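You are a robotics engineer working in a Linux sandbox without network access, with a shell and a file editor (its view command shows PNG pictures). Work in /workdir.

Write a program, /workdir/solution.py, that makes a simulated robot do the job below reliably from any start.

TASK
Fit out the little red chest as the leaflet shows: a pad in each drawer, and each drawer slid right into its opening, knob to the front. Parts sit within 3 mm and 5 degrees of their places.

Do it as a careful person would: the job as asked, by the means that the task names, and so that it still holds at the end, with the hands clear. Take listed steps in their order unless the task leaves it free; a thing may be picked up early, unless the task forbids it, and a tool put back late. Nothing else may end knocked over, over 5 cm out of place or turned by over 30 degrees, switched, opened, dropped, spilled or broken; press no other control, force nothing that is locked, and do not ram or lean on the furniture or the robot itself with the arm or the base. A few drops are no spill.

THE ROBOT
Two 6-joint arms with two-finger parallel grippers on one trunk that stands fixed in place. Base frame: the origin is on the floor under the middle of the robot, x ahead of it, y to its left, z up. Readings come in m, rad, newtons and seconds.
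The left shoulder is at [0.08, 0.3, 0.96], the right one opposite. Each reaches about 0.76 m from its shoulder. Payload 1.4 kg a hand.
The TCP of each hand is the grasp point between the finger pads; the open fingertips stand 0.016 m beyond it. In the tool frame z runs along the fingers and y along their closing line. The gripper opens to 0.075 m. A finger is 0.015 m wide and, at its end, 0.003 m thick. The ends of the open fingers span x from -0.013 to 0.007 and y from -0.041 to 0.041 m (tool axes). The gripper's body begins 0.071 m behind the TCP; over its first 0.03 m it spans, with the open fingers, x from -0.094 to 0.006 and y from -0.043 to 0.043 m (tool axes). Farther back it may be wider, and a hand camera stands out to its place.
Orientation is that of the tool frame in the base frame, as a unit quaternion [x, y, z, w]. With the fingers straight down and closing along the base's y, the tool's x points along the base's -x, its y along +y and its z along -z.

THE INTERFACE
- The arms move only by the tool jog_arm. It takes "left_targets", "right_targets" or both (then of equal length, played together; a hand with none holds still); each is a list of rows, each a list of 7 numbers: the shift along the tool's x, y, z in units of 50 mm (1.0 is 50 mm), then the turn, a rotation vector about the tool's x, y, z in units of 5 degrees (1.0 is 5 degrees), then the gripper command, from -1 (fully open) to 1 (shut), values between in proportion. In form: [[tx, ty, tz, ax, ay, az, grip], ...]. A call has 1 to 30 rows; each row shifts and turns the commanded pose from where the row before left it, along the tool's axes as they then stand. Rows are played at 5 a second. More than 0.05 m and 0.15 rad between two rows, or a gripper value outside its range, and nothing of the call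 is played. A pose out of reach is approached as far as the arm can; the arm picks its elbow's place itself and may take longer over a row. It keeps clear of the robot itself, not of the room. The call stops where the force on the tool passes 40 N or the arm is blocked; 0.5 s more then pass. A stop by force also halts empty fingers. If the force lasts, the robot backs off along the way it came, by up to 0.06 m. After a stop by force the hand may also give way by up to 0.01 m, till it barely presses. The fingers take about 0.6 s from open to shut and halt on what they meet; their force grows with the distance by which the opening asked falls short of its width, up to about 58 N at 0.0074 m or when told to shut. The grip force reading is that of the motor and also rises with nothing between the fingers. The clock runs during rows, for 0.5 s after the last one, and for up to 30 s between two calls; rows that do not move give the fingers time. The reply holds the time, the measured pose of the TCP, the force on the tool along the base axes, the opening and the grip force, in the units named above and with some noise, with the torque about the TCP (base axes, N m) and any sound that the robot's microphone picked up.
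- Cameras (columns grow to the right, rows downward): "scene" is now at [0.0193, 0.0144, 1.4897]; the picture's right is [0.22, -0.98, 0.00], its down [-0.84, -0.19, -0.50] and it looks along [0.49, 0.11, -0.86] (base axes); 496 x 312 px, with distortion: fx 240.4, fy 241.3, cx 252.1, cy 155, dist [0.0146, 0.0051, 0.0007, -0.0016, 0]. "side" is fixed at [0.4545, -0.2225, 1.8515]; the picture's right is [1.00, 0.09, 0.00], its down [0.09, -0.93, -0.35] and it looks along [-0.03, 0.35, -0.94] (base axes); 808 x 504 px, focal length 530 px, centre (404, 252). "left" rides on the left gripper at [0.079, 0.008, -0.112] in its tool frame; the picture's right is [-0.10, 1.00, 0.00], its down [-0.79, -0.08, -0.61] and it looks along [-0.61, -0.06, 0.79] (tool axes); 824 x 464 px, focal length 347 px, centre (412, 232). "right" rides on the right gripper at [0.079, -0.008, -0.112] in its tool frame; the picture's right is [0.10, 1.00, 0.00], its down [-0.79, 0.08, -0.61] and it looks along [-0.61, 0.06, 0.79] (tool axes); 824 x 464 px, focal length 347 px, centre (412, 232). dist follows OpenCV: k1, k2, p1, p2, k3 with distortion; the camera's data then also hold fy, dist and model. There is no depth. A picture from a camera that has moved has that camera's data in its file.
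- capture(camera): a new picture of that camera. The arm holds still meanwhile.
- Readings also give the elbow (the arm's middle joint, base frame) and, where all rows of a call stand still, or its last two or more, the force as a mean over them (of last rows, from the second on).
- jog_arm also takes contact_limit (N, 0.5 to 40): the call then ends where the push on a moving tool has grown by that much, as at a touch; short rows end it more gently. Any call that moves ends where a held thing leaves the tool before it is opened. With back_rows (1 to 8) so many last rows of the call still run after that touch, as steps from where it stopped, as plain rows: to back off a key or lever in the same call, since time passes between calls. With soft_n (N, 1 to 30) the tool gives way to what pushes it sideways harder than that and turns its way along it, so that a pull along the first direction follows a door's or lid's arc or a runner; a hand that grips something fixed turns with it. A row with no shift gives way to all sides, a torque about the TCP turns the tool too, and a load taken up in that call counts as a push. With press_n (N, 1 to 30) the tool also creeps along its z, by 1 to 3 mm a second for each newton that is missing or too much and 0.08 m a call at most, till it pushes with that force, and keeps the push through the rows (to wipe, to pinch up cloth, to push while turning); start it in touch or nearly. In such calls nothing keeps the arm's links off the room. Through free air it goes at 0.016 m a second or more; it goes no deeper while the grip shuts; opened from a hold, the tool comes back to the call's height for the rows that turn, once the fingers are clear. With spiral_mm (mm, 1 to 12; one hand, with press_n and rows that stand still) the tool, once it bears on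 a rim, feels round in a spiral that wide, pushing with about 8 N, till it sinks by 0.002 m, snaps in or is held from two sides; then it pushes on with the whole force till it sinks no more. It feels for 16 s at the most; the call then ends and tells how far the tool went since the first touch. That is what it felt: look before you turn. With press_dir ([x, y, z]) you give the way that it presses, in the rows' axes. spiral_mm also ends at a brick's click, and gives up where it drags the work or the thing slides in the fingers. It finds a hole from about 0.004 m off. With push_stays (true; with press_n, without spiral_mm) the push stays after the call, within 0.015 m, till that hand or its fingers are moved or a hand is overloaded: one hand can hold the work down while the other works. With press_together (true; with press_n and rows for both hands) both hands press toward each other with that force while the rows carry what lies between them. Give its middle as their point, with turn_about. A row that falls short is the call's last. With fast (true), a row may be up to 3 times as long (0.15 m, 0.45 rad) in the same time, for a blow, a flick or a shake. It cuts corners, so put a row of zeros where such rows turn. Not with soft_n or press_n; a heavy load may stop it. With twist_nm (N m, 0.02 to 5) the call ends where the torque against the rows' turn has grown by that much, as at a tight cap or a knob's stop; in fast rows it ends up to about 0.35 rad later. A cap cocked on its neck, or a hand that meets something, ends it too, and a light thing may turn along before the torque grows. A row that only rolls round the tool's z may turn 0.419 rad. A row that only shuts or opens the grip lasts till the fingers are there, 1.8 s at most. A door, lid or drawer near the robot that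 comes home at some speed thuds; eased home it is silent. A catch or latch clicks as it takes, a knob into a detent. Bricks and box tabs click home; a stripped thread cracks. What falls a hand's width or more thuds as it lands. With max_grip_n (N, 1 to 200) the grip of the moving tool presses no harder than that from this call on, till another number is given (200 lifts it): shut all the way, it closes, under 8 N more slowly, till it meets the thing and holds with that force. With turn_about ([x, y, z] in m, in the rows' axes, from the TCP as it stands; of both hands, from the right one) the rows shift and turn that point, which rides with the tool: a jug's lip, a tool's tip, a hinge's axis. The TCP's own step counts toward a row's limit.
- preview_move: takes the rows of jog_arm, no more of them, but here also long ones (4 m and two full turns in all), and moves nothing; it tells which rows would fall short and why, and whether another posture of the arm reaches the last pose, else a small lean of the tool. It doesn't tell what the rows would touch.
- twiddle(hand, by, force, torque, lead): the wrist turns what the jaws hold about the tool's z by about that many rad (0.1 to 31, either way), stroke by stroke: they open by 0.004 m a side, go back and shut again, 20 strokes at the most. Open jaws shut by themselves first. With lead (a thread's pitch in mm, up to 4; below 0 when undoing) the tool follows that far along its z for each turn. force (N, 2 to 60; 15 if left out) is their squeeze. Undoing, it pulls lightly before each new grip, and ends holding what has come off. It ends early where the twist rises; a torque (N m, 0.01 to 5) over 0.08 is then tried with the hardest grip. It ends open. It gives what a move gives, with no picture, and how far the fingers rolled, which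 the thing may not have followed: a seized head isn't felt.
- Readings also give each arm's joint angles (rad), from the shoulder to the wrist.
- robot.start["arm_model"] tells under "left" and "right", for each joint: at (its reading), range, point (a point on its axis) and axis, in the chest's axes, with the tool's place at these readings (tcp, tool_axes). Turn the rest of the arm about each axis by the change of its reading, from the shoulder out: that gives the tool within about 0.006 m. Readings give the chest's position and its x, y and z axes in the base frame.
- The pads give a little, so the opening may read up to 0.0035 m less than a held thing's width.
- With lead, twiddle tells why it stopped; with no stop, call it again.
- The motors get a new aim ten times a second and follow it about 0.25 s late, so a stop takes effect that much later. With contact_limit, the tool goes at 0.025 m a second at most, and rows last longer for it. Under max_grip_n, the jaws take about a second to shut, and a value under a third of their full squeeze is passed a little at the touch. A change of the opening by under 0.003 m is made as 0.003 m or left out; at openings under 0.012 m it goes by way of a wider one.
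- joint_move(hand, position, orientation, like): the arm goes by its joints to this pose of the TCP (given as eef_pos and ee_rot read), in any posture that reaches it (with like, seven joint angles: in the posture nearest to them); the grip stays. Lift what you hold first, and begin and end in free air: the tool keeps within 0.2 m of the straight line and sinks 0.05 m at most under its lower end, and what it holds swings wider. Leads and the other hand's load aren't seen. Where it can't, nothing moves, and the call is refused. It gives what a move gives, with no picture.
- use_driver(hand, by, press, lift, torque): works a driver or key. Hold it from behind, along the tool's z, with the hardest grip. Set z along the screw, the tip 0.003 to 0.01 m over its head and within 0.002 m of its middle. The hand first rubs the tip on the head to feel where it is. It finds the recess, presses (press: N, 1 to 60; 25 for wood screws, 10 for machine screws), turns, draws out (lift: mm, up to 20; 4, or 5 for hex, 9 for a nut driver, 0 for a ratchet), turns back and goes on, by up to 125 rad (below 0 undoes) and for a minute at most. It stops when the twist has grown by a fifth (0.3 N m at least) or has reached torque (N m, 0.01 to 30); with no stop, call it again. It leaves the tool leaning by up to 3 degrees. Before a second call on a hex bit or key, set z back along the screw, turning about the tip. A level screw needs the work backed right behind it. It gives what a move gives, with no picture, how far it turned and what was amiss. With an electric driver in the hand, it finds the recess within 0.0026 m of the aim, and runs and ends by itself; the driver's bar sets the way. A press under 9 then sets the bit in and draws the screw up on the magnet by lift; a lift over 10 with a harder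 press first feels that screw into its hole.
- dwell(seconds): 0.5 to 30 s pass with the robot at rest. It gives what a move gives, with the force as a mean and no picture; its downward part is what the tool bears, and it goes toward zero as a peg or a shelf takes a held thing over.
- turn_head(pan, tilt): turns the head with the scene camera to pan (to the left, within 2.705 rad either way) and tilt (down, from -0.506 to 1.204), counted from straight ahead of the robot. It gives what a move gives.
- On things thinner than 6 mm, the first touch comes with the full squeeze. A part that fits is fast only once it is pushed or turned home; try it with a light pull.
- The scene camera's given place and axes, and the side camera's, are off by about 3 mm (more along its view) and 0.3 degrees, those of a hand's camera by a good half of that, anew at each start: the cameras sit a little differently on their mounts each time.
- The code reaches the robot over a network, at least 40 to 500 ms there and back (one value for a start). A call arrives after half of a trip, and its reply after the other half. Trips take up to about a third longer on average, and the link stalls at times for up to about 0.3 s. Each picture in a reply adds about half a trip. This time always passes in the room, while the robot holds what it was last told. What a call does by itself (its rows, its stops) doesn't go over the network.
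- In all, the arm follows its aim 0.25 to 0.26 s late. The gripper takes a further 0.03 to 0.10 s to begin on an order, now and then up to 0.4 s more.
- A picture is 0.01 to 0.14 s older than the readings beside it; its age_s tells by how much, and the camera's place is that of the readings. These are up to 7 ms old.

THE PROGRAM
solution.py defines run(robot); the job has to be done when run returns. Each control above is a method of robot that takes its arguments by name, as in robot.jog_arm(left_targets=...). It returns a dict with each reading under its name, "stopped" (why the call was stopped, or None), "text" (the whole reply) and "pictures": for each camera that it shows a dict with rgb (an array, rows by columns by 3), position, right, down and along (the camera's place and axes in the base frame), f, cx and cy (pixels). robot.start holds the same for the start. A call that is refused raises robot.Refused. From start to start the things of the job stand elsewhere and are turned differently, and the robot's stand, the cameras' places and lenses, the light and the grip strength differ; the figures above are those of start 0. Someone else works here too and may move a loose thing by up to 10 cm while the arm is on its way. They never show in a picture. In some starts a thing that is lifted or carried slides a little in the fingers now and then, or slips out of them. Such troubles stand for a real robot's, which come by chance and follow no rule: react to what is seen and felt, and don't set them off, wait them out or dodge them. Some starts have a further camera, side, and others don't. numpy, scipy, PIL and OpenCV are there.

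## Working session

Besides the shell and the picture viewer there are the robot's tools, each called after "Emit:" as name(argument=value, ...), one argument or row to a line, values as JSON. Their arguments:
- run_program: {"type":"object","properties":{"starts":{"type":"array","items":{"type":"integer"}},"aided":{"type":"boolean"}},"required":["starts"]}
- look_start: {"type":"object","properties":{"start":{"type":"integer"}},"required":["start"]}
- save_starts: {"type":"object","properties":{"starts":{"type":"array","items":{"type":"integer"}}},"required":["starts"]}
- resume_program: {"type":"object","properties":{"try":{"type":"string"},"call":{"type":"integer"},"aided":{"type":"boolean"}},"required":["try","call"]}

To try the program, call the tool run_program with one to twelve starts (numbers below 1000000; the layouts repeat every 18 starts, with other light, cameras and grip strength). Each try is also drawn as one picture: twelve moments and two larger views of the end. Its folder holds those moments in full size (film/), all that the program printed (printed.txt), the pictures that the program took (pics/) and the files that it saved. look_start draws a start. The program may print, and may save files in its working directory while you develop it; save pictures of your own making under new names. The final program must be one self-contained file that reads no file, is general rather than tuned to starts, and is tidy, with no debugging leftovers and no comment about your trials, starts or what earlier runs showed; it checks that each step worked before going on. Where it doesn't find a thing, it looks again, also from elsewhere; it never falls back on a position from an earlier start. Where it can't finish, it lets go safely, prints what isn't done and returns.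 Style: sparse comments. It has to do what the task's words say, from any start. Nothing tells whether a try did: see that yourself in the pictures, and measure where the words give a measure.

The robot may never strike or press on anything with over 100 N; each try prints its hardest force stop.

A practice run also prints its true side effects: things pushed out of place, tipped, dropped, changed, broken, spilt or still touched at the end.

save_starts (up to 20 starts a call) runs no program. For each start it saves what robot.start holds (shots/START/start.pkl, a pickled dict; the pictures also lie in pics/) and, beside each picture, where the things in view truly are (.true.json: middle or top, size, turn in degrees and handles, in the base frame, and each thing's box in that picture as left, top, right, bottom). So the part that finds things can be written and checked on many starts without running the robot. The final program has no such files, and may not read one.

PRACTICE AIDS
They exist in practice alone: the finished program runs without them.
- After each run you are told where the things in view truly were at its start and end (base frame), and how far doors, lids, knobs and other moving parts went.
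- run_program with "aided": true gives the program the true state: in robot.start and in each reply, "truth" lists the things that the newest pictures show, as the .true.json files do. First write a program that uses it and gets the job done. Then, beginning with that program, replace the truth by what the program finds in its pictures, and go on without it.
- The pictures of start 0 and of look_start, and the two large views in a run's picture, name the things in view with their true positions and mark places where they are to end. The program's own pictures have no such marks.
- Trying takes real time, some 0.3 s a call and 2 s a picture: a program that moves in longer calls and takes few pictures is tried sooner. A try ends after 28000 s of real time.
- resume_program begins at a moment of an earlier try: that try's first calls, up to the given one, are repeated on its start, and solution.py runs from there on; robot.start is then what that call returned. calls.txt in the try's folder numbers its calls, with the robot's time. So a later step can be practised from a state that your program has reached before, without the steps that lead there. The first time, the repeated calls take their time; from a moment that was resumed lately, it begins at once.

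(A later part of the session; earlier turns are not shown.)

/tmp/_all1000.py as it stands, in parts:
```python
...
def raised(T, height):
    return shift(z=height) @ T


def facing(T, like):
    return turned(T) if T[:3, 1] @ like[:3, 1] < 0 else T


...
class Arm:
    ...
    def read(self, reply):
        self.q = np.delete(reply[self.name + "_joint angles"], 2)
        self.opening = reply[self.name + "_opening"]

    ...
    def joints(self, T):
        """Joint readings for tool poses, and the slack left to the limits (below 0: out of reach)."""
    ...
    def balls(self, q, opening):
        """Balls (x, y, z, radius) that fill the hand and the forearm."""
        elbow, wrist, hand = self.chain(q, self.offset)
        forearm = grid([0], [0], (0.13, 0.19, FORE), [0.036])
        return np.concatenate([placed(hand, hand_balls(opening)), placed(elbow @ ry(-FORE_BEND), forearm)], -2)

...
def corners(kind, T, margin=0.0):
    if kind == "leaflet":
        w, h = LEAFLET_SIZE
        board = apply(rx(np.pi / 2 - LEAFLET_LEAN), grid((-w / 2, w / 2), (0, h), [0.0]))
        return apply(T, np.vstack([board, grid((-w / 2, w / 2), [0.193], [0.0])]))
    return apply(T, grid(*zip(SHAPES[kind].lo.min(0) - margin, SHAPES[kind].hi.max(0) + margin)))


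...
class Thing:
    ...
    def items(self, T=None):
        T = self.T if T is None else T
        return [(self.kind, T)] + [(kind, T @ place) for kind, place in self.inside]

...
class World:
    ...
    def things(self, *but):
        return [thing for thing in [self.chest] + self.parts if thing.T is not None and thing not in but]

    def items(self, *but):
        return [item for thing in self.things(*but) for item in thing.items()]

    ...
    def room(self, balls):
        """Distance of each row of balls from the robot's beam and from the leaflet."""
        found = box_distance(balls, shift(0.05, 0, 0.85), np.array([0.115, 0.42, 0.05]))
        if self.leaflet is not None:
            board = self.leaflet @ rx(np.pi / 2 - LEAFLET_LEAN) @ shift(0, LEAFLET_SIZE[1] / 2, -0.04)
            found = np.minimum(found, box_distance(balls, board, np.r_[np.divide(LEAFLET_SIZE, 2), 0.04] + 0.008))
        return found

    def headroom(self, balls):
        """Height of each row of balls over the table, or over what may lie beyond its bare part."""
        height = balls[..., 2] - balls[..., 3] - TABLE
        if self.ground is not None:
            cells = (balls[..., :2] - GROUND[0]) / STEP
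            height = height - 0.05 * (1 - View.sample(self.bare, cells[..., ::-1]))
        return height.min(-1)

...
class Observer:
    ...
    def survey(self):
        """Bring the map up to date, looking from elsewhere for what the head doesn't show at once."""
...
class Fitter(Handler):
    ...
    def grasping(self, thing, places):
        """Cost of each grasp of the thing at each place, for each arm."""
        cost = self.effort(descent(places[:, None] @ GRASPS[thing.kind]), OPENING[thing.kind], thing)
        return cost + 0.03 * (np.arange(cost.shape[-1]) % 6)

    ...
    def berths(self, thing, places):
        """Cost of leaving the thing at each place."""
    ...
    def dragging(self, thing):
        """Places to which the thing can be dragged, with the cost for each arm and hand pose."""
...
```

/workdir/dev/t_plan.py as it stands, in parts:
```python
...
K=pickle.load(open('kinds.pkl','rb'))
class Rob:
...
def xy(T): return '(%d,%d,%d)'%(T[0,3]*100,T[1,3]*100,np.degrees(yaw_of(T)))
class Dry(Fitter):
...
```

```bash
cd /workdir; cat src/i_*.py; cat dev/t_plan.py dev/lib.py dev/harness.py dev/sheet2.py
```

```text
# ---------------------------------------------------------------- planning

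BLOCKED = 2.5


def cheapest(cost):
    return np.unravel_index(np.argmin(cost), cost.shape)


def bulk(path, opening):
    return placed(path, hand_balls(opening)).reshape(-1, 4)


class Fitter(Handler):
    """Chooses the next action from the map alone, so that it can go on from whatever has happened."""

    def __init__(self, robot):
        super().__init__(robot)
        self.reserved = []
        self.random = np.random.default_rng(0)

    def crowding(self, balls, *but):
        """Cost of each row of balls for the parts that are in its way, or nearly."""
        cost = np.zeros(balls.shape[:-2])
        for thing in self.world.things(*but):
            distance = thing.distance(balls)
            cost += np.where(distance > 0.004, 40 * np.maximum(0.014 - distance, 0),
                             np.inf if thing is self.world.chest else BLOCKED)
        return cost

    def effort(self, paths, opening, *but, margin=0.0):
        """Cost, for each arm, of each path of tool poses; infinite where that arm can't follow it."""
        cost = np.full((2,) + paths.shape[:-3], np.inf)
        for arm, own in zip(self.arms, cost):
            q, slack = arm.joints(paths)
            good = slack.min(-1) > 0.04 + 5 * margin
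            if good.any():
                balls = arm.balls(q[good], opening).reshape(good.sum(), -1, 4)
                free = (self.world.room(balls) > 0.01 + margin) & (self.world.headroom(balls) > 0.003)
                strain = 3 * np.maximum(0.22 - slack.min(-1)[good], 0)
                own[good] = np.where(free, strain + self.crowding(balls, *but), np.inf)
        return cost

    def grasping(self, thing, places):
        """Cost of each grasp of the thing at each place, for each arm."""
        cost = self.effort(descent(places[:, None] @ GRASPS[thing.kind]), OPENING[thing.kind], thing)
        return cost + 0.03 * (np.arange(cost.shape[-1]) % 6)

    def spacing(self, thing, places, solids):
        """Distance of the thing at each place from these balls, seen from above."""
        points = apply(places, grid(*np.linspace(-SHAPES[thing.kind].half, SHAPES[thing.kind].half, 4).T, [0]))
        balls = np.vstack([np.zeros((1, 4)), *solids])
        balls = balls[balls[:, 2] - balls[:, 3] < TABLE + 0.045]
        distance, index = cKDTree(balls[:, :2]).query(points[..., :2])
        return (distance - balls[index, 3]).min(-1)

    def berths(self, thing, places):
        """Cost of leaving the thing at each place."""
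        world = self.world
        others = [placed(other.T, outline(other.kind)) for other in world.things(thing)]
        space = np.minimum(self.spacing(thing, places, others + self.reserved[-1:]), world.footing(thing.kind, places))
        good = (space > 0.02) & (world.room(placed(places, outline(thing.kind))) > 0.035)
        unwelcome = self.spacing(thing, places, self.reserved) < 0.025
        return np.where(good, 15 * np.maximum(0.045 - space, 0) + 1.2 * unwelcome, np.inf)

    def places(self, thing):
        places = grid(np.arange(0.24, 0.64, 0.035), np.arange(-0.5, 0.5, 0.035), np.arange(12) * np.pi / 6)
        places = on_table(*(places + self.random.uniform(-0.5, 0.5, places.shape) * (0.02, 0.02, 0.5)).T)
        return places[self.berths(thing, places) < np.inf]

    def dragging(self, thing):
        """Places to which the thing can be dragged, with the cost for each arm and hand pose."""
        angle, length = grid(np.arange(16) * np.pi / 8, (0.03, 0.05, 0.075, 0.1, 0.13, 0.16, 0.2)).T
        steps = shift(length * np.cos(angle), length * np.sin(angle))
        top = 0.022 if thing.kind in PADS else 0.025 if thing.inside else 0.003
        leans = (0.35, 0.65, 0.95, 1.2) if thing.kind in PADS else (0.35, 0.65)
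        hands = np.concatenate([
            pose(p=thing.T[:3, 3] + UP * (top + 0.001))
            @ pointing(np.arctan2(*(thing.T[:3, 3] - arm.base)[1::-1]), *grid(leans, (0, 1.57, -1.57)).T)
            for arm in self.arms])
        paths = np.stack(np.broadcast_arrays(raised(hands, 0.045), hands, steps[:, None] @ hands), 2)
        ways = pose(p=steps[:, None, :3, 3] * np.linspace(0.2, 1, 8)[:, None]) @ thing.T
        swept = placed(ways, outline(thing.kind)).reshape(len(ways), -1, 4)
        cost = self.crowding(swept, thing) + 6 * length + np.where(self.world.room(swept) > 0.004, 0, np.inf)
        return steps @ thing.T, inv(thing.T) @ hands, cost[:, None] + self.effort(paths, SHUT, thing), swept

    def make_room(self, balls, *but):
        """Move one part out of the way of these balls; returns whether there was one."""
        self.reserved.append(balls)
        for part in self.world.things(self.world.chest, *but):
            if part.distance(balls) <= 0.004:
                if len(self.reserved) > 5:
                    raise Trouble("the parts block each other")
                self.bring(part, rest=lambda grasps: 0 * grasps[0, :, 0])
                return True
        return False

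    def bring(self, thing, goal=np.inf, rest=lambda grasps: np.inf):
        """Take the next step towards holding the thing by a grasp that the goal allows, or leaving it at rest.

        goal is the cost of going on with each arm and grasp; rest gives that of each place.
        Returns the arm and the grasp's number once the thing is held in such a way.
        """
        now = self.grasping(thing, thing.T[None])[:, 0]
        holding, places = np.broadcast_to(goal, now.shape), None
        if (now + goal).min() > 1.3:
            dragged, hands, drags, swept = self.dragging(thing)
            places = np.concatenate([dragged, self.places(thing)])
            grasps = self.grasping(thing, places)
            grasps[grasps >= BLOCKED] = np.inf
            berths = self.berths(thing, places) + 1.5 * gap(places, thing.T)[0]
            for _ in range(3):
                lying = berths + np.minimum(rest(grasps), 1 + (grasps + holding[:, None]).min((0, 2)))
                holding = np.minimum(goal, (grasps + lying[:, None]).min(1))
            drags = drags + 1.0 + lying[:len(dragged), None]
            if drags.min() < (now + holding).min():
                a, p, h = cheapest(drags)
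                if not self.make_room(np.vstack([swept[p], bulk(thing.T @ hands[h], SHUT)]), thing):
                    self.drag(self.arms[a], thing, hands[h], dragged[p])
                return None
        a, g = cheapest(now + holding)
        if (now + holding)[a, g] == np.inf:
            raise Trouble(f"no way to handle the {thing.kind} part")
        grasp = GRASPS[thing.kind][g]
        if self.make_room(bulk(descent(thing.T @ grasp), OPENING[thing.kind]), thing):
            return None
        self.pick(self.arms[a], thing, grasp)
        if holding[a, g] == np.broadcast_to(goal, now.shape)[a, g]:
            return a, g
        self.put(self.arms[a], places[np.argmin(grasps[a, :, g] + lying)])
        return None

    def supply(self, cell):
        """Work towards a pad in this cell's drawer."""
        drawer = self.world.drawers[cell]
        rivals = [other for other, kind in zip(self.world.drawers, PADS) if kind == PADS[cell] and not other.inside]
        pad = min((part for part in self.world.parts if part.kind == PADS[cell]),
                  key=lambda part: sum(gap(part.T, other.T)[0] * (1 if other is drawer else -1) for other in rivals))
        paths = drawer.T @ FILLINGS[:, [0, 1, 3]] @ GRASPS[pad.kind][:, None, None]
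        cost = self.effort(paths, 0.06, drawer, pad)
        if cost.min() > 0.7:
            self.bring(drawer, rest=lambda grasps: 3 * np.sort(grasps, 2)[..., :4].mean(2).min(0))
        elif held := self.bring(pad, np.where(cost < BLOCKED, cost, np.inf).min(2)):
            self.fill(self.arms[held[0]], drawer, FILLINGS[cost[held].argmin()])

    def access(self, chests, cell, margin=0.0):
        """Cost of sliding this cell's drawer into the chest at these poses, by arm, pose, grasp and side."""
        world = self.world
        ways = chests[:, None, None] @ SLIDINGS[cell][:, [0, 4, 7]]
        paths = ways[:, None] @ GRASPS["teal"][:SLIDING_GRASPS, None, None]
        but = world.chest, world.drawers[cell]
        cost = self.effort(paths, 0.068, *but, margin=margin)
        pokes = self.effort(chests[:, None, None] @ poking(cell, 0.04), SHUT, *world.things(), margin=margin)
        return cost + pokes.min((0, 2))[:, None, None]

    def corridor(self, chest):
        return placed(chest, grid(np.linspace(-0.07, 0.07, 8), np.linspace(-0.18, -0.05, 8), [0.02], [0.01]))

    def turn_chest(self, cell):
        """Search for pushes after which the chest's front can be reached, and make the first."""
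        world, chest = self.world, self.world.chest
        parts = world.things(chest)

        def final(states, margin):
            """Cost of the chest staying at these poses."""
            cost = np.max([self.access(states, c, margin).min((0, 2, 3)) for c in range(cell, 4)], 0)
            return np.minimum(cost, 1.5) + np.where(cost < np.inf, 0, np.inf)

        def standing(states):
            return (world.footing("chest", states) > 0.015) & (world.room(placed(states, outline("chest"))) > 0.012)

        def hit(balls):
            return np.stack([part.distance(balls) <= 0.004 for part in parts], -1)

        goals = on_table(*grid(np.arange(0.26, 0.64, 0.03), np.arange(-0.4, 0.4, 0.03), np.arange(24) * np.pi / 12).T)
        goals = goals[standing(goals)]
        entries = goals[:, None] @ np.array([SLIDINGS[c, 0, i] for c in (0, 3) for i in (0, 7)]) @ GRASPS["teal"][0]
        goals = goals[np.any([arm.joints(entries)[1].min(1) > 0.1 for arm in self.arms], 0)]
        goals = goals[world.room(self.corridor(goals)) > 0.035]
        if not len(goals):
            raise Trouble("no place for the chest")
        goals = cKDTree(np.c_[goals[:, :2, 3] / 0.035, goals[:, :2, 0] / 0.45])

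        moves = pushed(PUSH_TWISTS, 1.0)
        hands = np.stack([PUSH_FRAMES @ shift(-0.016), moves @ PUSH_FRAMES], 1)[:, None] @ PUSH_HANDS[:, None]
        beam, best = [(0.0, chest.T, [], np.zeros(len(parts), bool))], (np.inf, None)
        for _ in range(12):
            grown = []
            for cost, state, plan, moved in beam:
                after = state @ moves
                efforts = self.effort(state @ hands, SHUT, *world.things(), margin=0.004)
                for stroke in np.flatnonzero(standing(after) & (efforts.min((0, 2)) < np.inf)):
                    a, h = cheapest(efforts[:, stroke])
                    going_on = bool(plan) and plan[-1][0] == stroke and efforts[plan[-1][1], stroke, plan[-1][2]] < 1
                    a, h = plan[-1][1:3] if going_on else (a, h)
                    balls = np.vstack([bulk(state @ hands[stroke, h], SHUT),
                                       placed(after[stroke], outline("chest") + (0, 0, 0, 0.006))])
                    now = moved | hit(balls)
                    price = (0.4 if going_on else 1.0) + efforts[a, stroke, h] + 1.2 * (now.sum() - moved.sum())
                    grown.append((cost + price, after[stroke], plan + [(stroke, a, h, balls)], now))
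            if not grown:
                break
            states = np.array([node[1] for node in grown])
            costs = np.array([node[0] for node in grown])
            to_go = goals.query(np.c_[states[:, :2, 3] / 0.035, states[:, :2, 0] / 0.45])[0]
            for i in [i for i in np.argsort(costs) if to_go[i] < 0.8 and costs[i] < best[0]][:25]:
                total = costs[i] + 2 * final(states[i, None], 0.008)[0]
                if total < best[0]:
                    best = total, grown[i]
            beam, taken = [], set()
            for i in np.argsort(costs + 0.9 * to_go):
                key = tuple(np.round(np.r_[states[i, :2, 3] / 0.02, yaw_of(states[i]) / 0.2]))
                if key not in taken and len(beam) < 14 and costs[i] + 0.4 * to_go[i] + 0.4 < best[0]:
                    beam.append(grown[i])
                    taken.add(key)
        if best[1] is None:
            raise Trouble("no way to push the chest round")
        _, state, plan, _ = best[1]
        count = 1 + (len(plan) > 1 and plan[1][:3] == plan[0][:3])
        self.reserved += [np.vstack([self.corridor(state)] + [step[3] for step in plan])]
        if not self.make_room(np.vstack([step[3] for step in plan[:count]])):
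            stroke, a, h, _ = plan[0]
            self.push(self.arms[a], stroke, PUSH_HANDS[h], count)

    def install(self, cell):
        """Work towards this cell's drawer being in the chest."""
        world, chest, drawer = self.world, self.world.chest, self.world.drawers[cell]
        cost = self.access(chest.T[None], cell)[:, 0]
        if cost.min() == np.inf:
            return self.turn_chest(cell)
        self.reserved.append(self.corridor(chest.T))
        a, g, side = cheapest(cost)
        way = chest.T @ SLIDINGS[cell, side]
        if self.make_room(np.vstack([bulk(way @ GRASPS[drawer.kind][g], 0.068),
                                     *placed(way, outline(drawer.kind) + (0, 0, 0, 0.006))]), drawer):
            return
        goal = np.full((2, len(DRAWER_STYLES)), np.inf)
        goal[:, :SLIDING_GRASPS] = np.where(cost < BLOCKED, cost, np.inf).min(2)
        if held := self.bring(drawer, goal):
            self.slide(self.arms[held[0]], cell, SLIDINGS[cell, cost[held].argmin()])

    def close(self, cell):
        world = self.world
        paths = world.chest.T @ poking(cell, world.out[cell])
        cost = self.effort(paths, SHUT, world.chest)
        a, style = cheapest(cost)
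        if cost.min() == np.inf:
            self.turn_chest(cell)
        elif not self.make_room(bulk(paths[style], SHUT)):
            self.poke(self.arms[a], cell, style)

    def advance(self):
        """Do the next thing that the job needs; returns False when nothing is left."""
        world, cell = self.world, len(self.world.out)
        self.reserved = []
        if world.out and max(world.out) > 0.0015:
            self.close(int(np.argmax(world.out)))
        elif cell == 4:
            return False
        elif not self.front_known:
            self.find_front()
        elif not world.drawers[cell].inside:
            if self.access(world.chest.T[None], cell).min() < np.inf:
                self.reserved.append(self.corridor(world.chest.T))
            self.reserved.append(np.zeros((0, 4)))
            self.supply(cell)
        else:
            self.install(cell)
        return True
# offline test of the planner: true layouts, actions succeed as planned (pushes with noise)
from lib import *
import lib
K=pickle.load(open('kinds.pkl','rb'))
class Rob:
    def __init__(s,n):
        s.start=pickle.load(open(f'../shots/{n}/start.pkl','rb')); s.pic=pickle.load(open(glob.glob(f'../runs/00[67]_start{n}/shot01.pkl')[0],'rb'))['pic']
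    def turn_head(s,**k): pass
    def capture(s,camera): return {'pictures':{'scene':s.pic}}
def xy(T): return '(%d,%d,%d)'%(T[0,3]*100,T[1,3]*100,np.degrees(yaw_of(T)))
class Dry(Fitter):
    def say(s,t): s.acts.append(t); s.frames.append([(t.kind,t.T.copy()) for t in s.world.things()])
    def pick(s,arm,thing,grasp): arm.load,arm.held=thing,inv(grasp); thing.lose()
    def put(s,arm,place): t=arm.load; t.T=place; arm.load=None; s.say(f'{arm.name[0]}:{t.kind}>{xy(place)}')
    def drag(s,arm,t,hand,place): t.T=place@rz(s.rng.normal()*0.1); s.say(f'{arm.name[0]}:DRAG {t.kind}>{xy(place)}')
    def push(s,arm,stroke,hand,count):
        c=s.world.chest; c.T=c.T@pushed(PUSH_TWISTS[stroke]*(1+s.rng.normal(size=3)*0.15),float(count)); s.say(f'{arm.name[0]}:PUSH{stroke}x{count}>{xy(c.T)}')
    def fill(s,arm,d,f): d.inside=[(arm.load.kind,IN_DRAWER)]; s.world.parts.remove(arm.load); arm.load=None; s.say(arm.name[0]+':fill')
    def slide(s,arm,cell,sl): arm.load=None; s.world.set_in(cell,0.038); s.say(arm.name[0]+':slide')
    def poke(s,arm,cell,style): s.world.set_in(cell,0.0)
def dry(n,seed=0,jolt=False):
    f=Dry(Rob(n)); f.acts=[]; f.frames=[]; f.rng=np.random.default_rng(seed); w=f.world; f.survey(); f.front_known=True
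    for t in w.things():
        k,G=min([x for x in K[n] if x[0]==t.kind],key=lambda x:gap(x[1],t.T)[0]); t.T=facing(t.T,G)
    if jolt:
        for _ in range(200):
            t=w.chest if f.rng.random()<0.5 else w.parts[f.rng.integers(8)]; a=f.rng.uniform(0,6.28); T=shift(0.085*np.cos(a),0.085*np.sin(a))@t.T
            b=placed(T,outline(t.kind))
            if w.clearance(b,t)>0.012 and w.footing(t.kind,T[None])[0]>0.005: t.T=T; f.acts.append(f'[{t.kind} jolted {xy(T)}]'); break
    t0=time.time(); ok=False; err=0
    for i in range(45):
        try:
            if not f.advance(): ok=True; break
        except Trouble as e:
            f.acts.append(f'!{e}'); err+=1
            if err>2: break
    print(n,'OK' if ok else 'FAIL','%.0fs'%(time.time()-t0),len(f.acts),' '.join(f.acts),flush=True)
    return f
if __name__=='__main__':
    a=sys.argv[1:]; seed=0
    if a and a[0].startswith('s'): seed=int(a.pop(0)[1:])
    for n in map(int,a) if a else range(18): dry(n,seed*100+n,seed>0)
import glob,pickle,os,sys,time
_src=''.join(open(f).read() for f in sorted(glob.glob('/workdir/src/[a-z]_*.py')))
_fn=f'/tmp/_all{os.getuid()}.py'
try:
    if not os.path.exists(_fn) or open(_fn).read()!=_src: open(_fn,'w').write(_src)
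except OSError: pass
exec(compile(_src,_fn,'exec'))
np.set_printoptions(precision=2,suppress=True,linewidth=180)
cam_pose=camera_pose
def tcp(r,h): return pose(Rotation.from_quat(r[h+'_ee_rot']).as_matrix(),r[h+'_eef_pos'])
def own(T,opening):
    return [apply(T,BODY)]+[apply(T,(FINGER+(0,opening/2,0))*(1,s,1)) for s in (1,-1)]
def truth_pose(t):
    T=on_table(*t['centre'][:2],np.radians(t['yaw']))
    return T@shift(y=0.0075) if t['name']=='card drawer' else T@shift(y=-0.0965) if t['name']=='leaflet' else T
def vec(T):
    v=to_vector(T); return ' '.join('%.1f'%x for x in v[:3]*1000)+' / '+' '.join('%.1f'%x for x in np.degrees(v[3:]))
def draw(view,items,k=1,gamma=0.7):
    im=(np.clip(view.rgb*0.5,0,1)**gamma*255).astype(np.uint8)[...,::-1].copy()
    im=cv2.resize(im,None,fx=k,fy=k,interpolation=cv2.INTER_CUBIC)
    for kind,T in items:
        P=apply(T,SHAPES[kind].edge); P=P[cast(view.origin,P-view.origin,items)[0]>0.998]; U=view.project(P); U=U[view.sample(view.open,U)>.5]
        for u in U: cv2.circle(im,tuple(np.round((u+.5)*k-.5).astype(int).clip(-9999,9999).tolist()),1 if k>2 else 0,(0,255,0),-1)
    return im
from lib import *
import lib
LOG=open('log.txt','w') if os.getcwd()!='/workdir/dev' else sys.stdout
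def log(*a): print(*a,file=LOG,flush=True)
class Spy:
    def __init__(s,robot): s.r=robot; s.start=robot.start; s.Refused=robot.Refused; s.n=0; s.last=robot.start; s.truth=None; s.k=0
    def __getattr__(s,name):
        def call(**k):
            s.n+=1
            r=getattr(s.r,name)(**k)
            if name=='capture': s.truth=r.get('truth'); s.pic=r['pictures'][k['camera']]
            else: s.last=r
            if r.get('stopped'): log('  STOP',s.n,name,r['stopped'])
            return r
        return call
    def tell(s,*names):
        for t in s.truth or []:
            if any(n in t['name'] for n in names): log('     true',t['name'],t['centre'],t['yaw'],t['tilt'],t['foot_top_z'])
    def near(s,T,r=0.08):
        for t in s.truth or []:
            if np.hypot(*(np.array(t['centre'][:2])-T[:2,3]))<r: log('     true',t['name'],t['centre'],t['yaw'],t['tilt'],t['foot_top_z'])
def snap(spy,view,items,tag):
    spy.k+=1
    cv2.imwrite(f'v{spy.k:03d}_{tag}.jpg',draw(view,items),[1,92])
_fit=lib.fit
def fit(view,kind,start,others=(),spread=ROUGH):
    r=_fit(view,kind,start,others,spread)
    if view.size[0]>400: log('      fit',kind,'%.2f'%r[1],'moved',vec(inv(start)@r[0]),'sd',np.round(r[2]*1000,1))
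    return r
lib.fit=fit

VERBOSE=[0]
_play=Arm.play
def play(self,aims,free):
    q0=self.q.copy()
    try: _play(self,aims,free)
    finally:
        e=self.forward(aims[-1])[:3,3]-self.pose[:3,3]
        if VERBOSE[0] or free and np.linalg.norm(e)>0.016: log('      play',self.robot.n,len(aims),'dq',np.round((aims[-1]-q0)*1000),'left',np.round((aims[-1]-self.q)*1000),'at',np.round(self.pose[:3,3]*1000),'q3 %.2f'%self.q[2])
Arm.play=play
import sys,glob,cv2,numpy as np
# sheet2.py cols scale crop(x0,y0,x1,y1 or -) files...
cols=int(sys.argv[1]); k=float(sys.argv[2]); crop=None if sys.argv[3]=='-' else list(map(int,sys.argv[3].split(',')))
ims=[]
for f in sys.argv[4:]:
    im=cv2.imread(f)
    if crop: im=im[crop[1]:crop[3],crop[0]:crop[2]]
    im=cv2.resize(im,None,fx=k,fy=k,interpolation=cv2.INTER_AREA if k<1 else cv2.INTER_CUBIC)
    if im.shape!=(ims or [im])[0].shape: im=cv2.resize(im,ims[0].shape[1::-1])
    cv2.putText(im,f.split('/')[-1][:-4],(3,14),0,0.45,(0,255,255),1); ims.append(im)
while len(ims)%cols: ims.append(ims[0]*0)
cv2.imwrite('/workdir/dev/a.png',np.vstack([np.hstack(ims[i:i+cols]) for i in range(0,len(ims),cols)]))
```

```bash
cd /workdir/dev; python layouts.py; echo done
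```

```text
done
```

View /workdir/start0/pics/000_side.png

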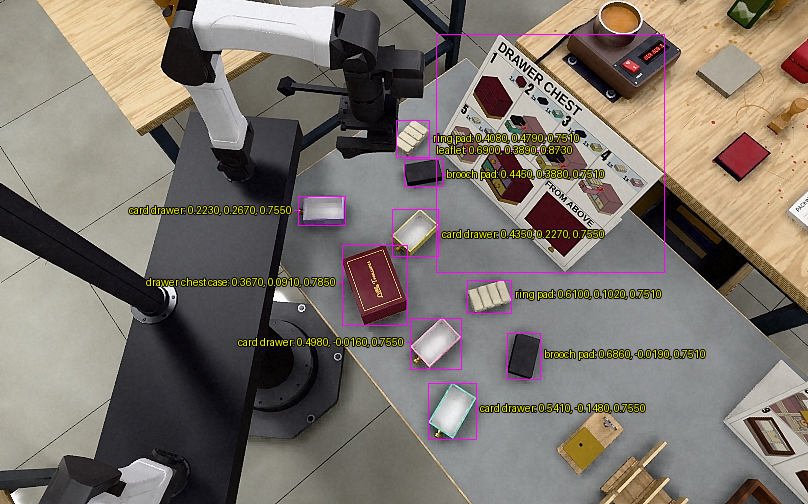

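View /workdir/dev/a.png

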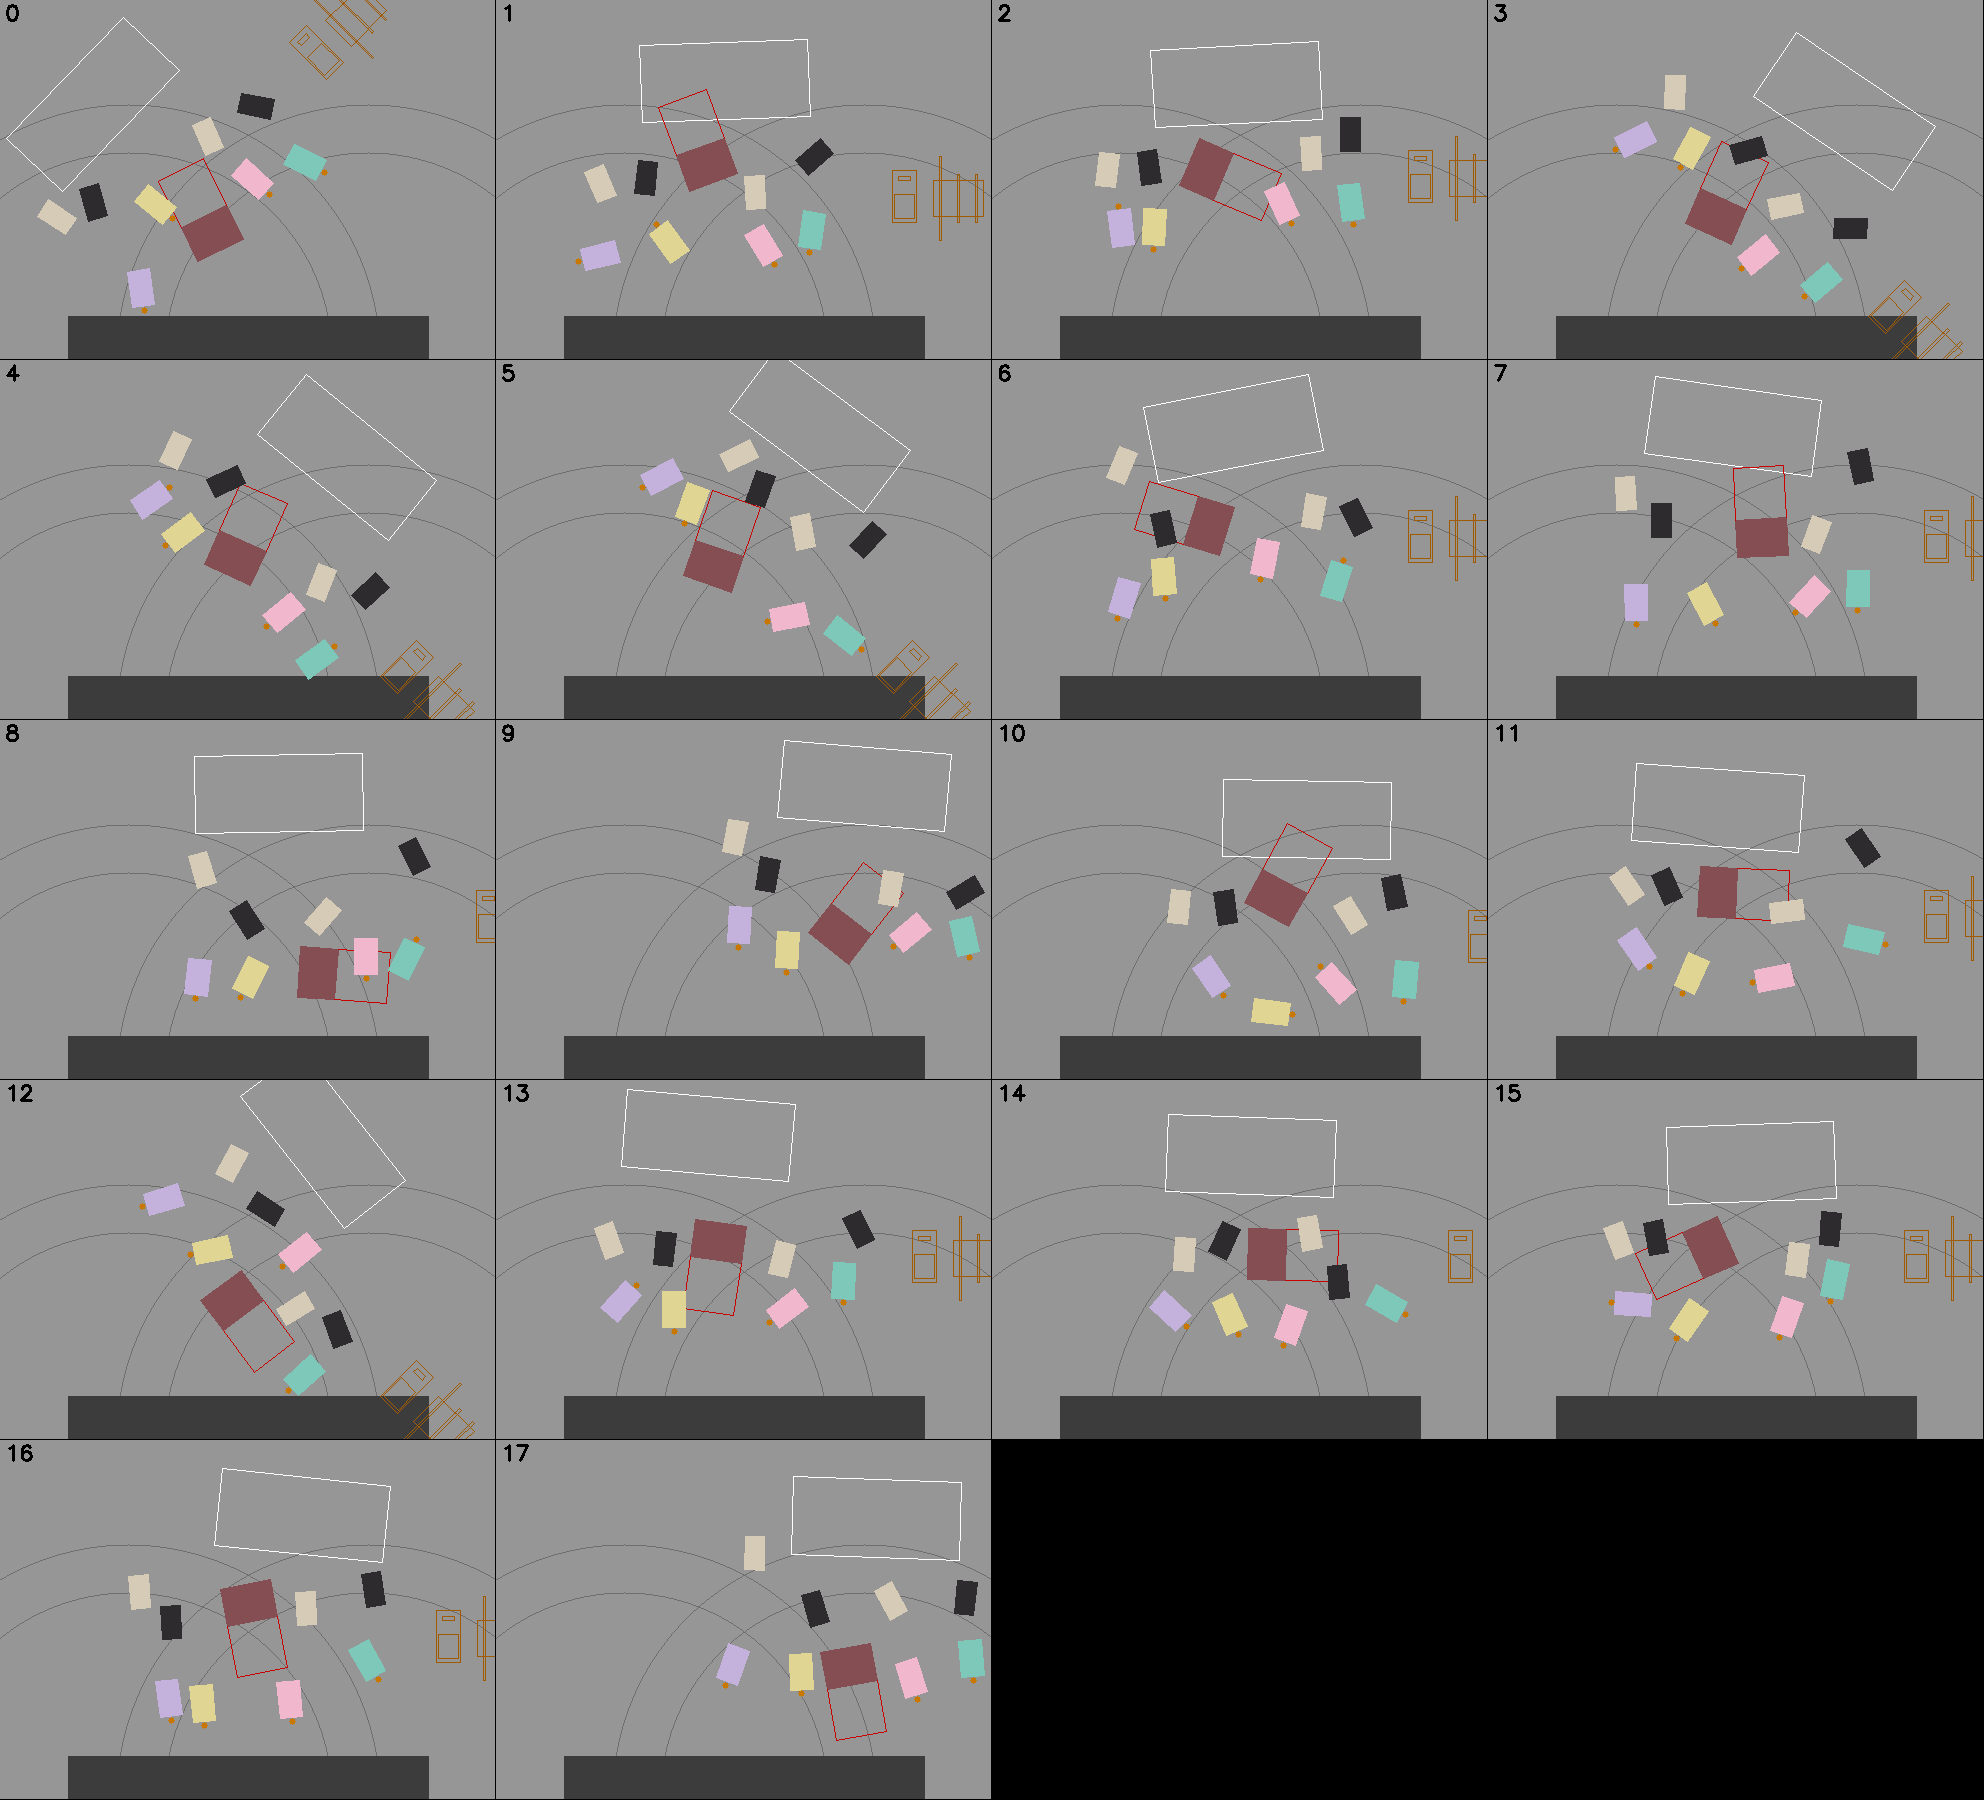

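```bash
cd /workdir; python - <<'E'
import re
p='src/i_fitter.py'; s=open(p).read()
s=s.replace("rest=lambda grasps: 0 * grasps[0, :, 0]","rest=lambda grasps: 0.0")
open(p,'w').write(s)
E
cd dev; (python t_plan.py 0 1 2 3 4 5 6 7 8 > /tmp/p0.txt 2>&1 & OMP_NUM_THREADS=1 python t_plan.py 9 10 11 12 13 14 15 16 17 > /tmp/p1.txt 2>&1; wait); cat /tmp/p0.txt /tmp/p1.txt
```

```text
0 FAIL 1s 3 !no way to handle the black part !no way to handle the black part !no way to handle the black part
1 OK 5s 16 r:fill r:PUSH5x1>(52,13,109) l:PUSH14x2>(53,10,156) r:PUSH3x1>(54,12,178) l:black>(33,6,-95) r:teal>(38,-18,-147) l:slide l:fill r:yellow>(33,19,168) l:slide r:fill l:PUSH14x1>(56,11,-157) l:pink>(33,-4,-168) l:slide l:fill l:slide
2 OK 2s 11 r:fill r:pink>(41,-15,-80) r:slide l:fill l:yellow>(38,17,-11) r:slide r:fill r:slide l:fill l:purple>(40,20,-12) r:slide
3 OK 4s 15 r:fill l:PUSH7x2>(44,8,19) r:cream>(37,-19,-168) r:teal>(27,-21,10) r:slide l:yellow>(26,-17,-175) l:fill r:yellow>(38,-36,174) r:slide r:fill r:slide l:cream>(62,12,55) l:fill l:purple>(38,-15,-128) r:slide
4 FAIL 1s 3 !no way to handle the teal part !no way to handle the teal part !no way to handle the teal part
5 OK 7s 21 r:fill l:PUSH2x2>(46,6,26) r:teal>(30,-26,-12) r:slide r:DRAG black>(59,-7,-107) r:black>(41,-7,-98) l:fill l:PUSH2x1>(47,5,5) r:cream>(40,-21,-4) l:DRAG yellow>(55,16,-108) l:yellow>(30,-28,-149) r:slide r:fill l:pink>(35,-17,-128) r:slide l:DRAG cream>(57,15,-153) l:cream>(52,19,-62) l:fill l:DRAG purple>(63,19,-153) l:purple>(34,-14,-134) r:slide
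6 OK 4s 14 r:fill l:PUSH14x1>(55,6,176) l:PUSH14x1>(56,6,-157) l:black>(40,6,-72) r:teal>(34,-24,-175) l:slide l:fill l:slide r:fill l:slide l:cream>(63,31,-112) l:fill l:purple>(34,26,-170) l:slide
7 OK 3s 14 r:fill r:PUSH7x2>(50,-2,51) l:PUSH7x2>(52,0,14) r:cream>(37,-5,70) r:slide l:fill l:PUSH1x1>(53,-2,-5) l:yellow>(37,9,-35) r:slide r:fill r:slide l:fill l:purple>(38,24,-37) r:slide
8 OK 4s 13 r:fill r:pink>(47,-32,-106) r:teal>(44,-46,160) r:slide r:fill r:yellow>(37,0,-127) r:slide r:fill r:slide l:cream>(48,9,174) l:fill l:purple>(31,13,-30) r:slide
9 OK 4s 14 r:fill r:PUSH7x1>(42,-22,35) r:PUSH7x2>(46,-19,-4) r:pink>(55,-49,-147) r:slide r:fill r:cream>(60,-33,-100) r:yellow>(38,-7,-90) r:slide r:fill r:slide l:DRAG cream>(64,4,-99) l:fill r:slide
10 FAIL 4s 9 r:fill l:PUSH13x1>(49,-10,75) r:PUSH7x2>(50,-7,31) l:PUSH7x1>(52,-5,8) r:teal>(30,-40,-161) r:slide !no way to handle the yellow part !no way to handle the yellow part !no way to handle the yellow part
11 OK 2s 11 r:fill r:cream>(51,-21,-146) r:slide l:fill l:yellow>(34,9,-38) r:slide r:fill l:pink>(35,-7,-123) r:slide l:fill r:slide
12 OK 6s 18 r:teal>(27,-8,163) r:fill l:PUSH3x1>(38,2,-27) r:cream>(40,-21,109) r:teal>(27,-25,1) r:slide r:black>(30,-28,29) l:fill l:yellow>(30,-26,-163) r:slide r:fill r:pink>(48,-15,11) r:slide l:DRAG purple>(55,16,-162) l:DRAG cream>(63,3,-118) l:fill l:purple>(49,-14,-107) r:slide
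13 OK 1s 10 r:fill l:yellow>(31,23,2) r:slide l:fill r:slide r:fill l:slide l:fill l:purple>(44,29,1) l:slide
14 OK 1s 10 r:fill r:slide l:fill r:cream>(37,-28,-172) r:slide r:fill r:pink>(33,-12,5) r:slide l:fill r:slide
15 OK 2s 12 r:fill l:black>(38,0,-94) r:teal>(35,-29,-152) l:slide l:fill l:purple>(38,29,-54) l:slide r:fill r:pink>(38,-10,-115) l:slide l:fill l:slide
16 OK 5s 13 r:fill r:slide l:fill l:yellow>(42,13,-10) r:slide r:cream>(49,-17,-156) r:fill r:pink>(30,-11,30) r:slide l:cream>(51,23,-170) l:fill l:purple>(31,20,-21) r:slide
17 OK 5s 13 r:fill r:PUSH4x1>(37,-25,-58) l:PUSH8x2>(40,-28,-21) r:pink>(54,-48,-71) r:slide r:fill r:yellow>(38,-12,-149) r:slide r:fill r:slide r:cream>(55,-8,-69) r:fill r:slide
```

```bash
cd /workdir/dev; cat > t_dbg.py <<'E'
from t_plan import *
def setup(n):
    f=Dry(Rob(n)); f.acts=[]; f.frames=[]; f.rng=np.random.default_rng(0); w=f.world; f.survey(); f.front_known=True
    for t in w.things():
        k,G=min([x for x in K[n] if x[0]==t.kind],key=lambda x:gap(x[1],t.T)[0]); t.T=facing(t.T,G)
    return f,w
if __name__=='__main__':
  ims=[]
  for n,sel in ((0,lambda w:max((p for p in w.parts if p.kind=='black'),key=lambda p:p.T[0,3])),(4,lambda w:w.drawers[0]),(10,lambda w:w.drawers[1])):
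    f,w=setup(n); t=sel(w); print(n,xy(t.T))
    print(f.grasping(t,t.T[None])[:,0])
    d,hands,drags,swept=f.dragging(t); print('drags',drags.min((1,2)),(drags<np.inf).sum())
    for arm in f.arms:
        q,sl=arm.joints(t.T@hands); b=arm.balls(q,SHUT); print(arm.name,'slack',sl,'\n room',w.room(b)*1000,'\n head',w.headroom(b)*1000)
        q,sl=arm.joints(raised(t.T@hands,.045)); print(' up slack',sl)
    print('berths',np.sort(f.berths(t,d))[:5])
  for n in range(18):
    f,w=setup(n); im=np.clip(w.ground*4000,0,255).astype(np.uint8); im=cv2.cvtColor(cv2.resize(im,None,fx=3,fy=3,interpolation=0),cv2.COLOR_GRAY2BGR)
    for k,T in w.items(): cv2.polylines(im,[cv2.convexHull(((corners(k,T)[:,:2]-GROUND[0])/STEP*3+1.5)[:,::-1].astype(np.int32))],True,(0,0,255))
    ims.append(im[::-1,::-1])
  cv2.imwrite('a.png',np.vstack([np.hstack(ims[i:i+3]) for i in range(0,18,3)]))
E
python t_dbg.py
```

```text
0 (69,-1,-11)
[[inf inf inf inf inf inf inf inf inf inf inf inf]
 [inf inf inf inf inf inf inf inf inf inf inf inf]]
drags [0.43 0.36] 534
left slack [-0.05 -0.05 -0.05 -0.05 -0.05 -0.05  0.07  0.14  0.14  0.17  0.19  0.19 -0.05 -0.05 -0.42 -0.05 -0.05 -0.4  -0.05 -0.05 -0.31 -0.05 -0.05 -0.11] 
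 room [40. 40. 40. 40. 40. 40. 40. 40. 40. 40. 40. 40. 40. 40. 40. 40. 40. 40. 40. 40. 40. 40. 40. 40.] 
 head [ 10.09  16.01  16.01  17.04  21.18  21.18   9.11  20.68  20.68 -33.5   15.17  15.17   8.21  11.46  15.67  13.33  18.23  20.17   8.8   24.66  21.13 -31.21  24.14  15.17]
 up slack [-0.05 -0.05 -0.05 -0.05 -0.05 -0.05  0.07  0.14  0.14  0.18  0.2   0.2  -0.05 -0.05 -0.42 -0.05 -0.05 -0.4  -0.05 -0.05 -0.31 -0.05 -0.05 -0.11]
right slack [-0.05 -0.42 -0.05 -0.05 -0.41 -0.05 -0.05 -0.31 -0.05 -0.05 -0.12 -0.05 -0.05 -0.05 -0.05 -0.05 -0.05 -0.05  0.11  0.16  0.16  0.19  0.21  0.21] 
 room [40. 40. 40. 40. 40. 40. 40. 40. 40. 40. 40. 40. 40. 40. 40. 40. 40. 40. 40. 40. 40. 40. 40. 40.] 
 head [  8.94  16.35  12.    13.9   20.44  18.45   8.85  20.68  24.24 -31.99  15.17  22.93  10.83  16.64  16.64  17.57  21.31  21.31   9.11  20.68  20.68 -33.5   15.17  15.17]
 up slack [-0.05 -0.42 -0.05 -0.05 -0.41 -0.05 -0.05 -0.31 -0.05 -0.05 -0.12 -0.05 -0.05 -0.05 -0.05 -0.05 -0.05 -0.05  0.1   0.17  0.17  0.2   0.22  0.22]
berths [0. 0. 0. 0. 0.]
4 (20,-17,35)
[[inf inf inf inf inf inf inf inf inf inf inf inf]
 [inf inf inf inf inf inf inf inf inf inf inf inf]]
drags [inf inf] 0
left slack [ 0.24  0.3   0.3   0.36  0.4   0.4  -0.   -0.05 -0.52 -0.23 -0.19 -0.36] 
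 room [-20.41 -38.   -22.   -22.   -38.   -22.   -22.   -22.   -38.   -37.27 -38.   -38.  ] 
 head [  2.22   3.14   3.14 -14.74  -2.89   2.38   2.22   1.2    3.14 -15.74   2.66  -2.84]
 up slack [ 0.23  0.3   0.3   0.35  0.39  0.39 -0.   -0.11 -0.52 -0.31 -0.27 -0.36]
right slack [-0.07 -0.28  0.48 -0.36 -0.06  0.43  0.16  0.02  0.02 -0.15 -0.23 -0.23] 
 room [-20.41 -38.   -22.   -22.   -38.   -22.   -22.   -22.   -38.   -33.4  -38.   -38.  ] 
 head [  2.22   3.14   3.14 -14.74  -2.89   2.38   2.22   3.14   3.14 -14.74   2.38  -2.9 ]
 up slack [-0.07 -0.28  0.47 -0.36 -0.06  0.42  0.24  0.1   0.1  -0.05 -0.17 -0.17]
berths [0.   0.03 0.09 0.13 0.15]
10 (21,-7,-6)
[[inf inf inf inf inf inf inf inf inf inf inf inf]
 [inf inf inf inf inf inf inf inf inf inf inf inf]]
drags [inf inf] 0
left slack [ 0.37  0.42  0.42  0.46  0.5   0.5  -0.16  0.16 -0.34 -0.34 -0.26 -0.18] 
 room [-20.8 -38.  -22.  -22.  -38.  -22.  -22.  -22.  -38.  -22.  -22.  -38. ] 
 head [  2.22   3.14   3.14  -9.65  -2.9    2.38   2.22   3.14   3.14 -14.74   2.4   -2.9 ]
 up slack [ 0.36  0.41  0.41  0.46  0.5   0.5  -0.16  0.14 -0.34 -0.34 -0.34 -0.18]
right slack [-0.18 -0.25  0.37 -0.4  -0.08  0.31  0.49  0.34  0.34  0.18  0.07  0.07] 
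 room [-20.8 -38.  -22.  -22.  -38.  -22.  -22.  -22.  -38.  -22.  -22.  -38. ] 
 head [  2.22   3.14   3.14  -9.65  -2.9    2.38   2.22   3.14   3.14 -14.74   2.38  -2.9 ]
 up slack [-0.18 -0.25  0.37 -0.4  -0.08  0.31  0.51  0.39  0.39  0.22  0.09  0.09]
berths [0. 0. 0. 0. 0.]
```

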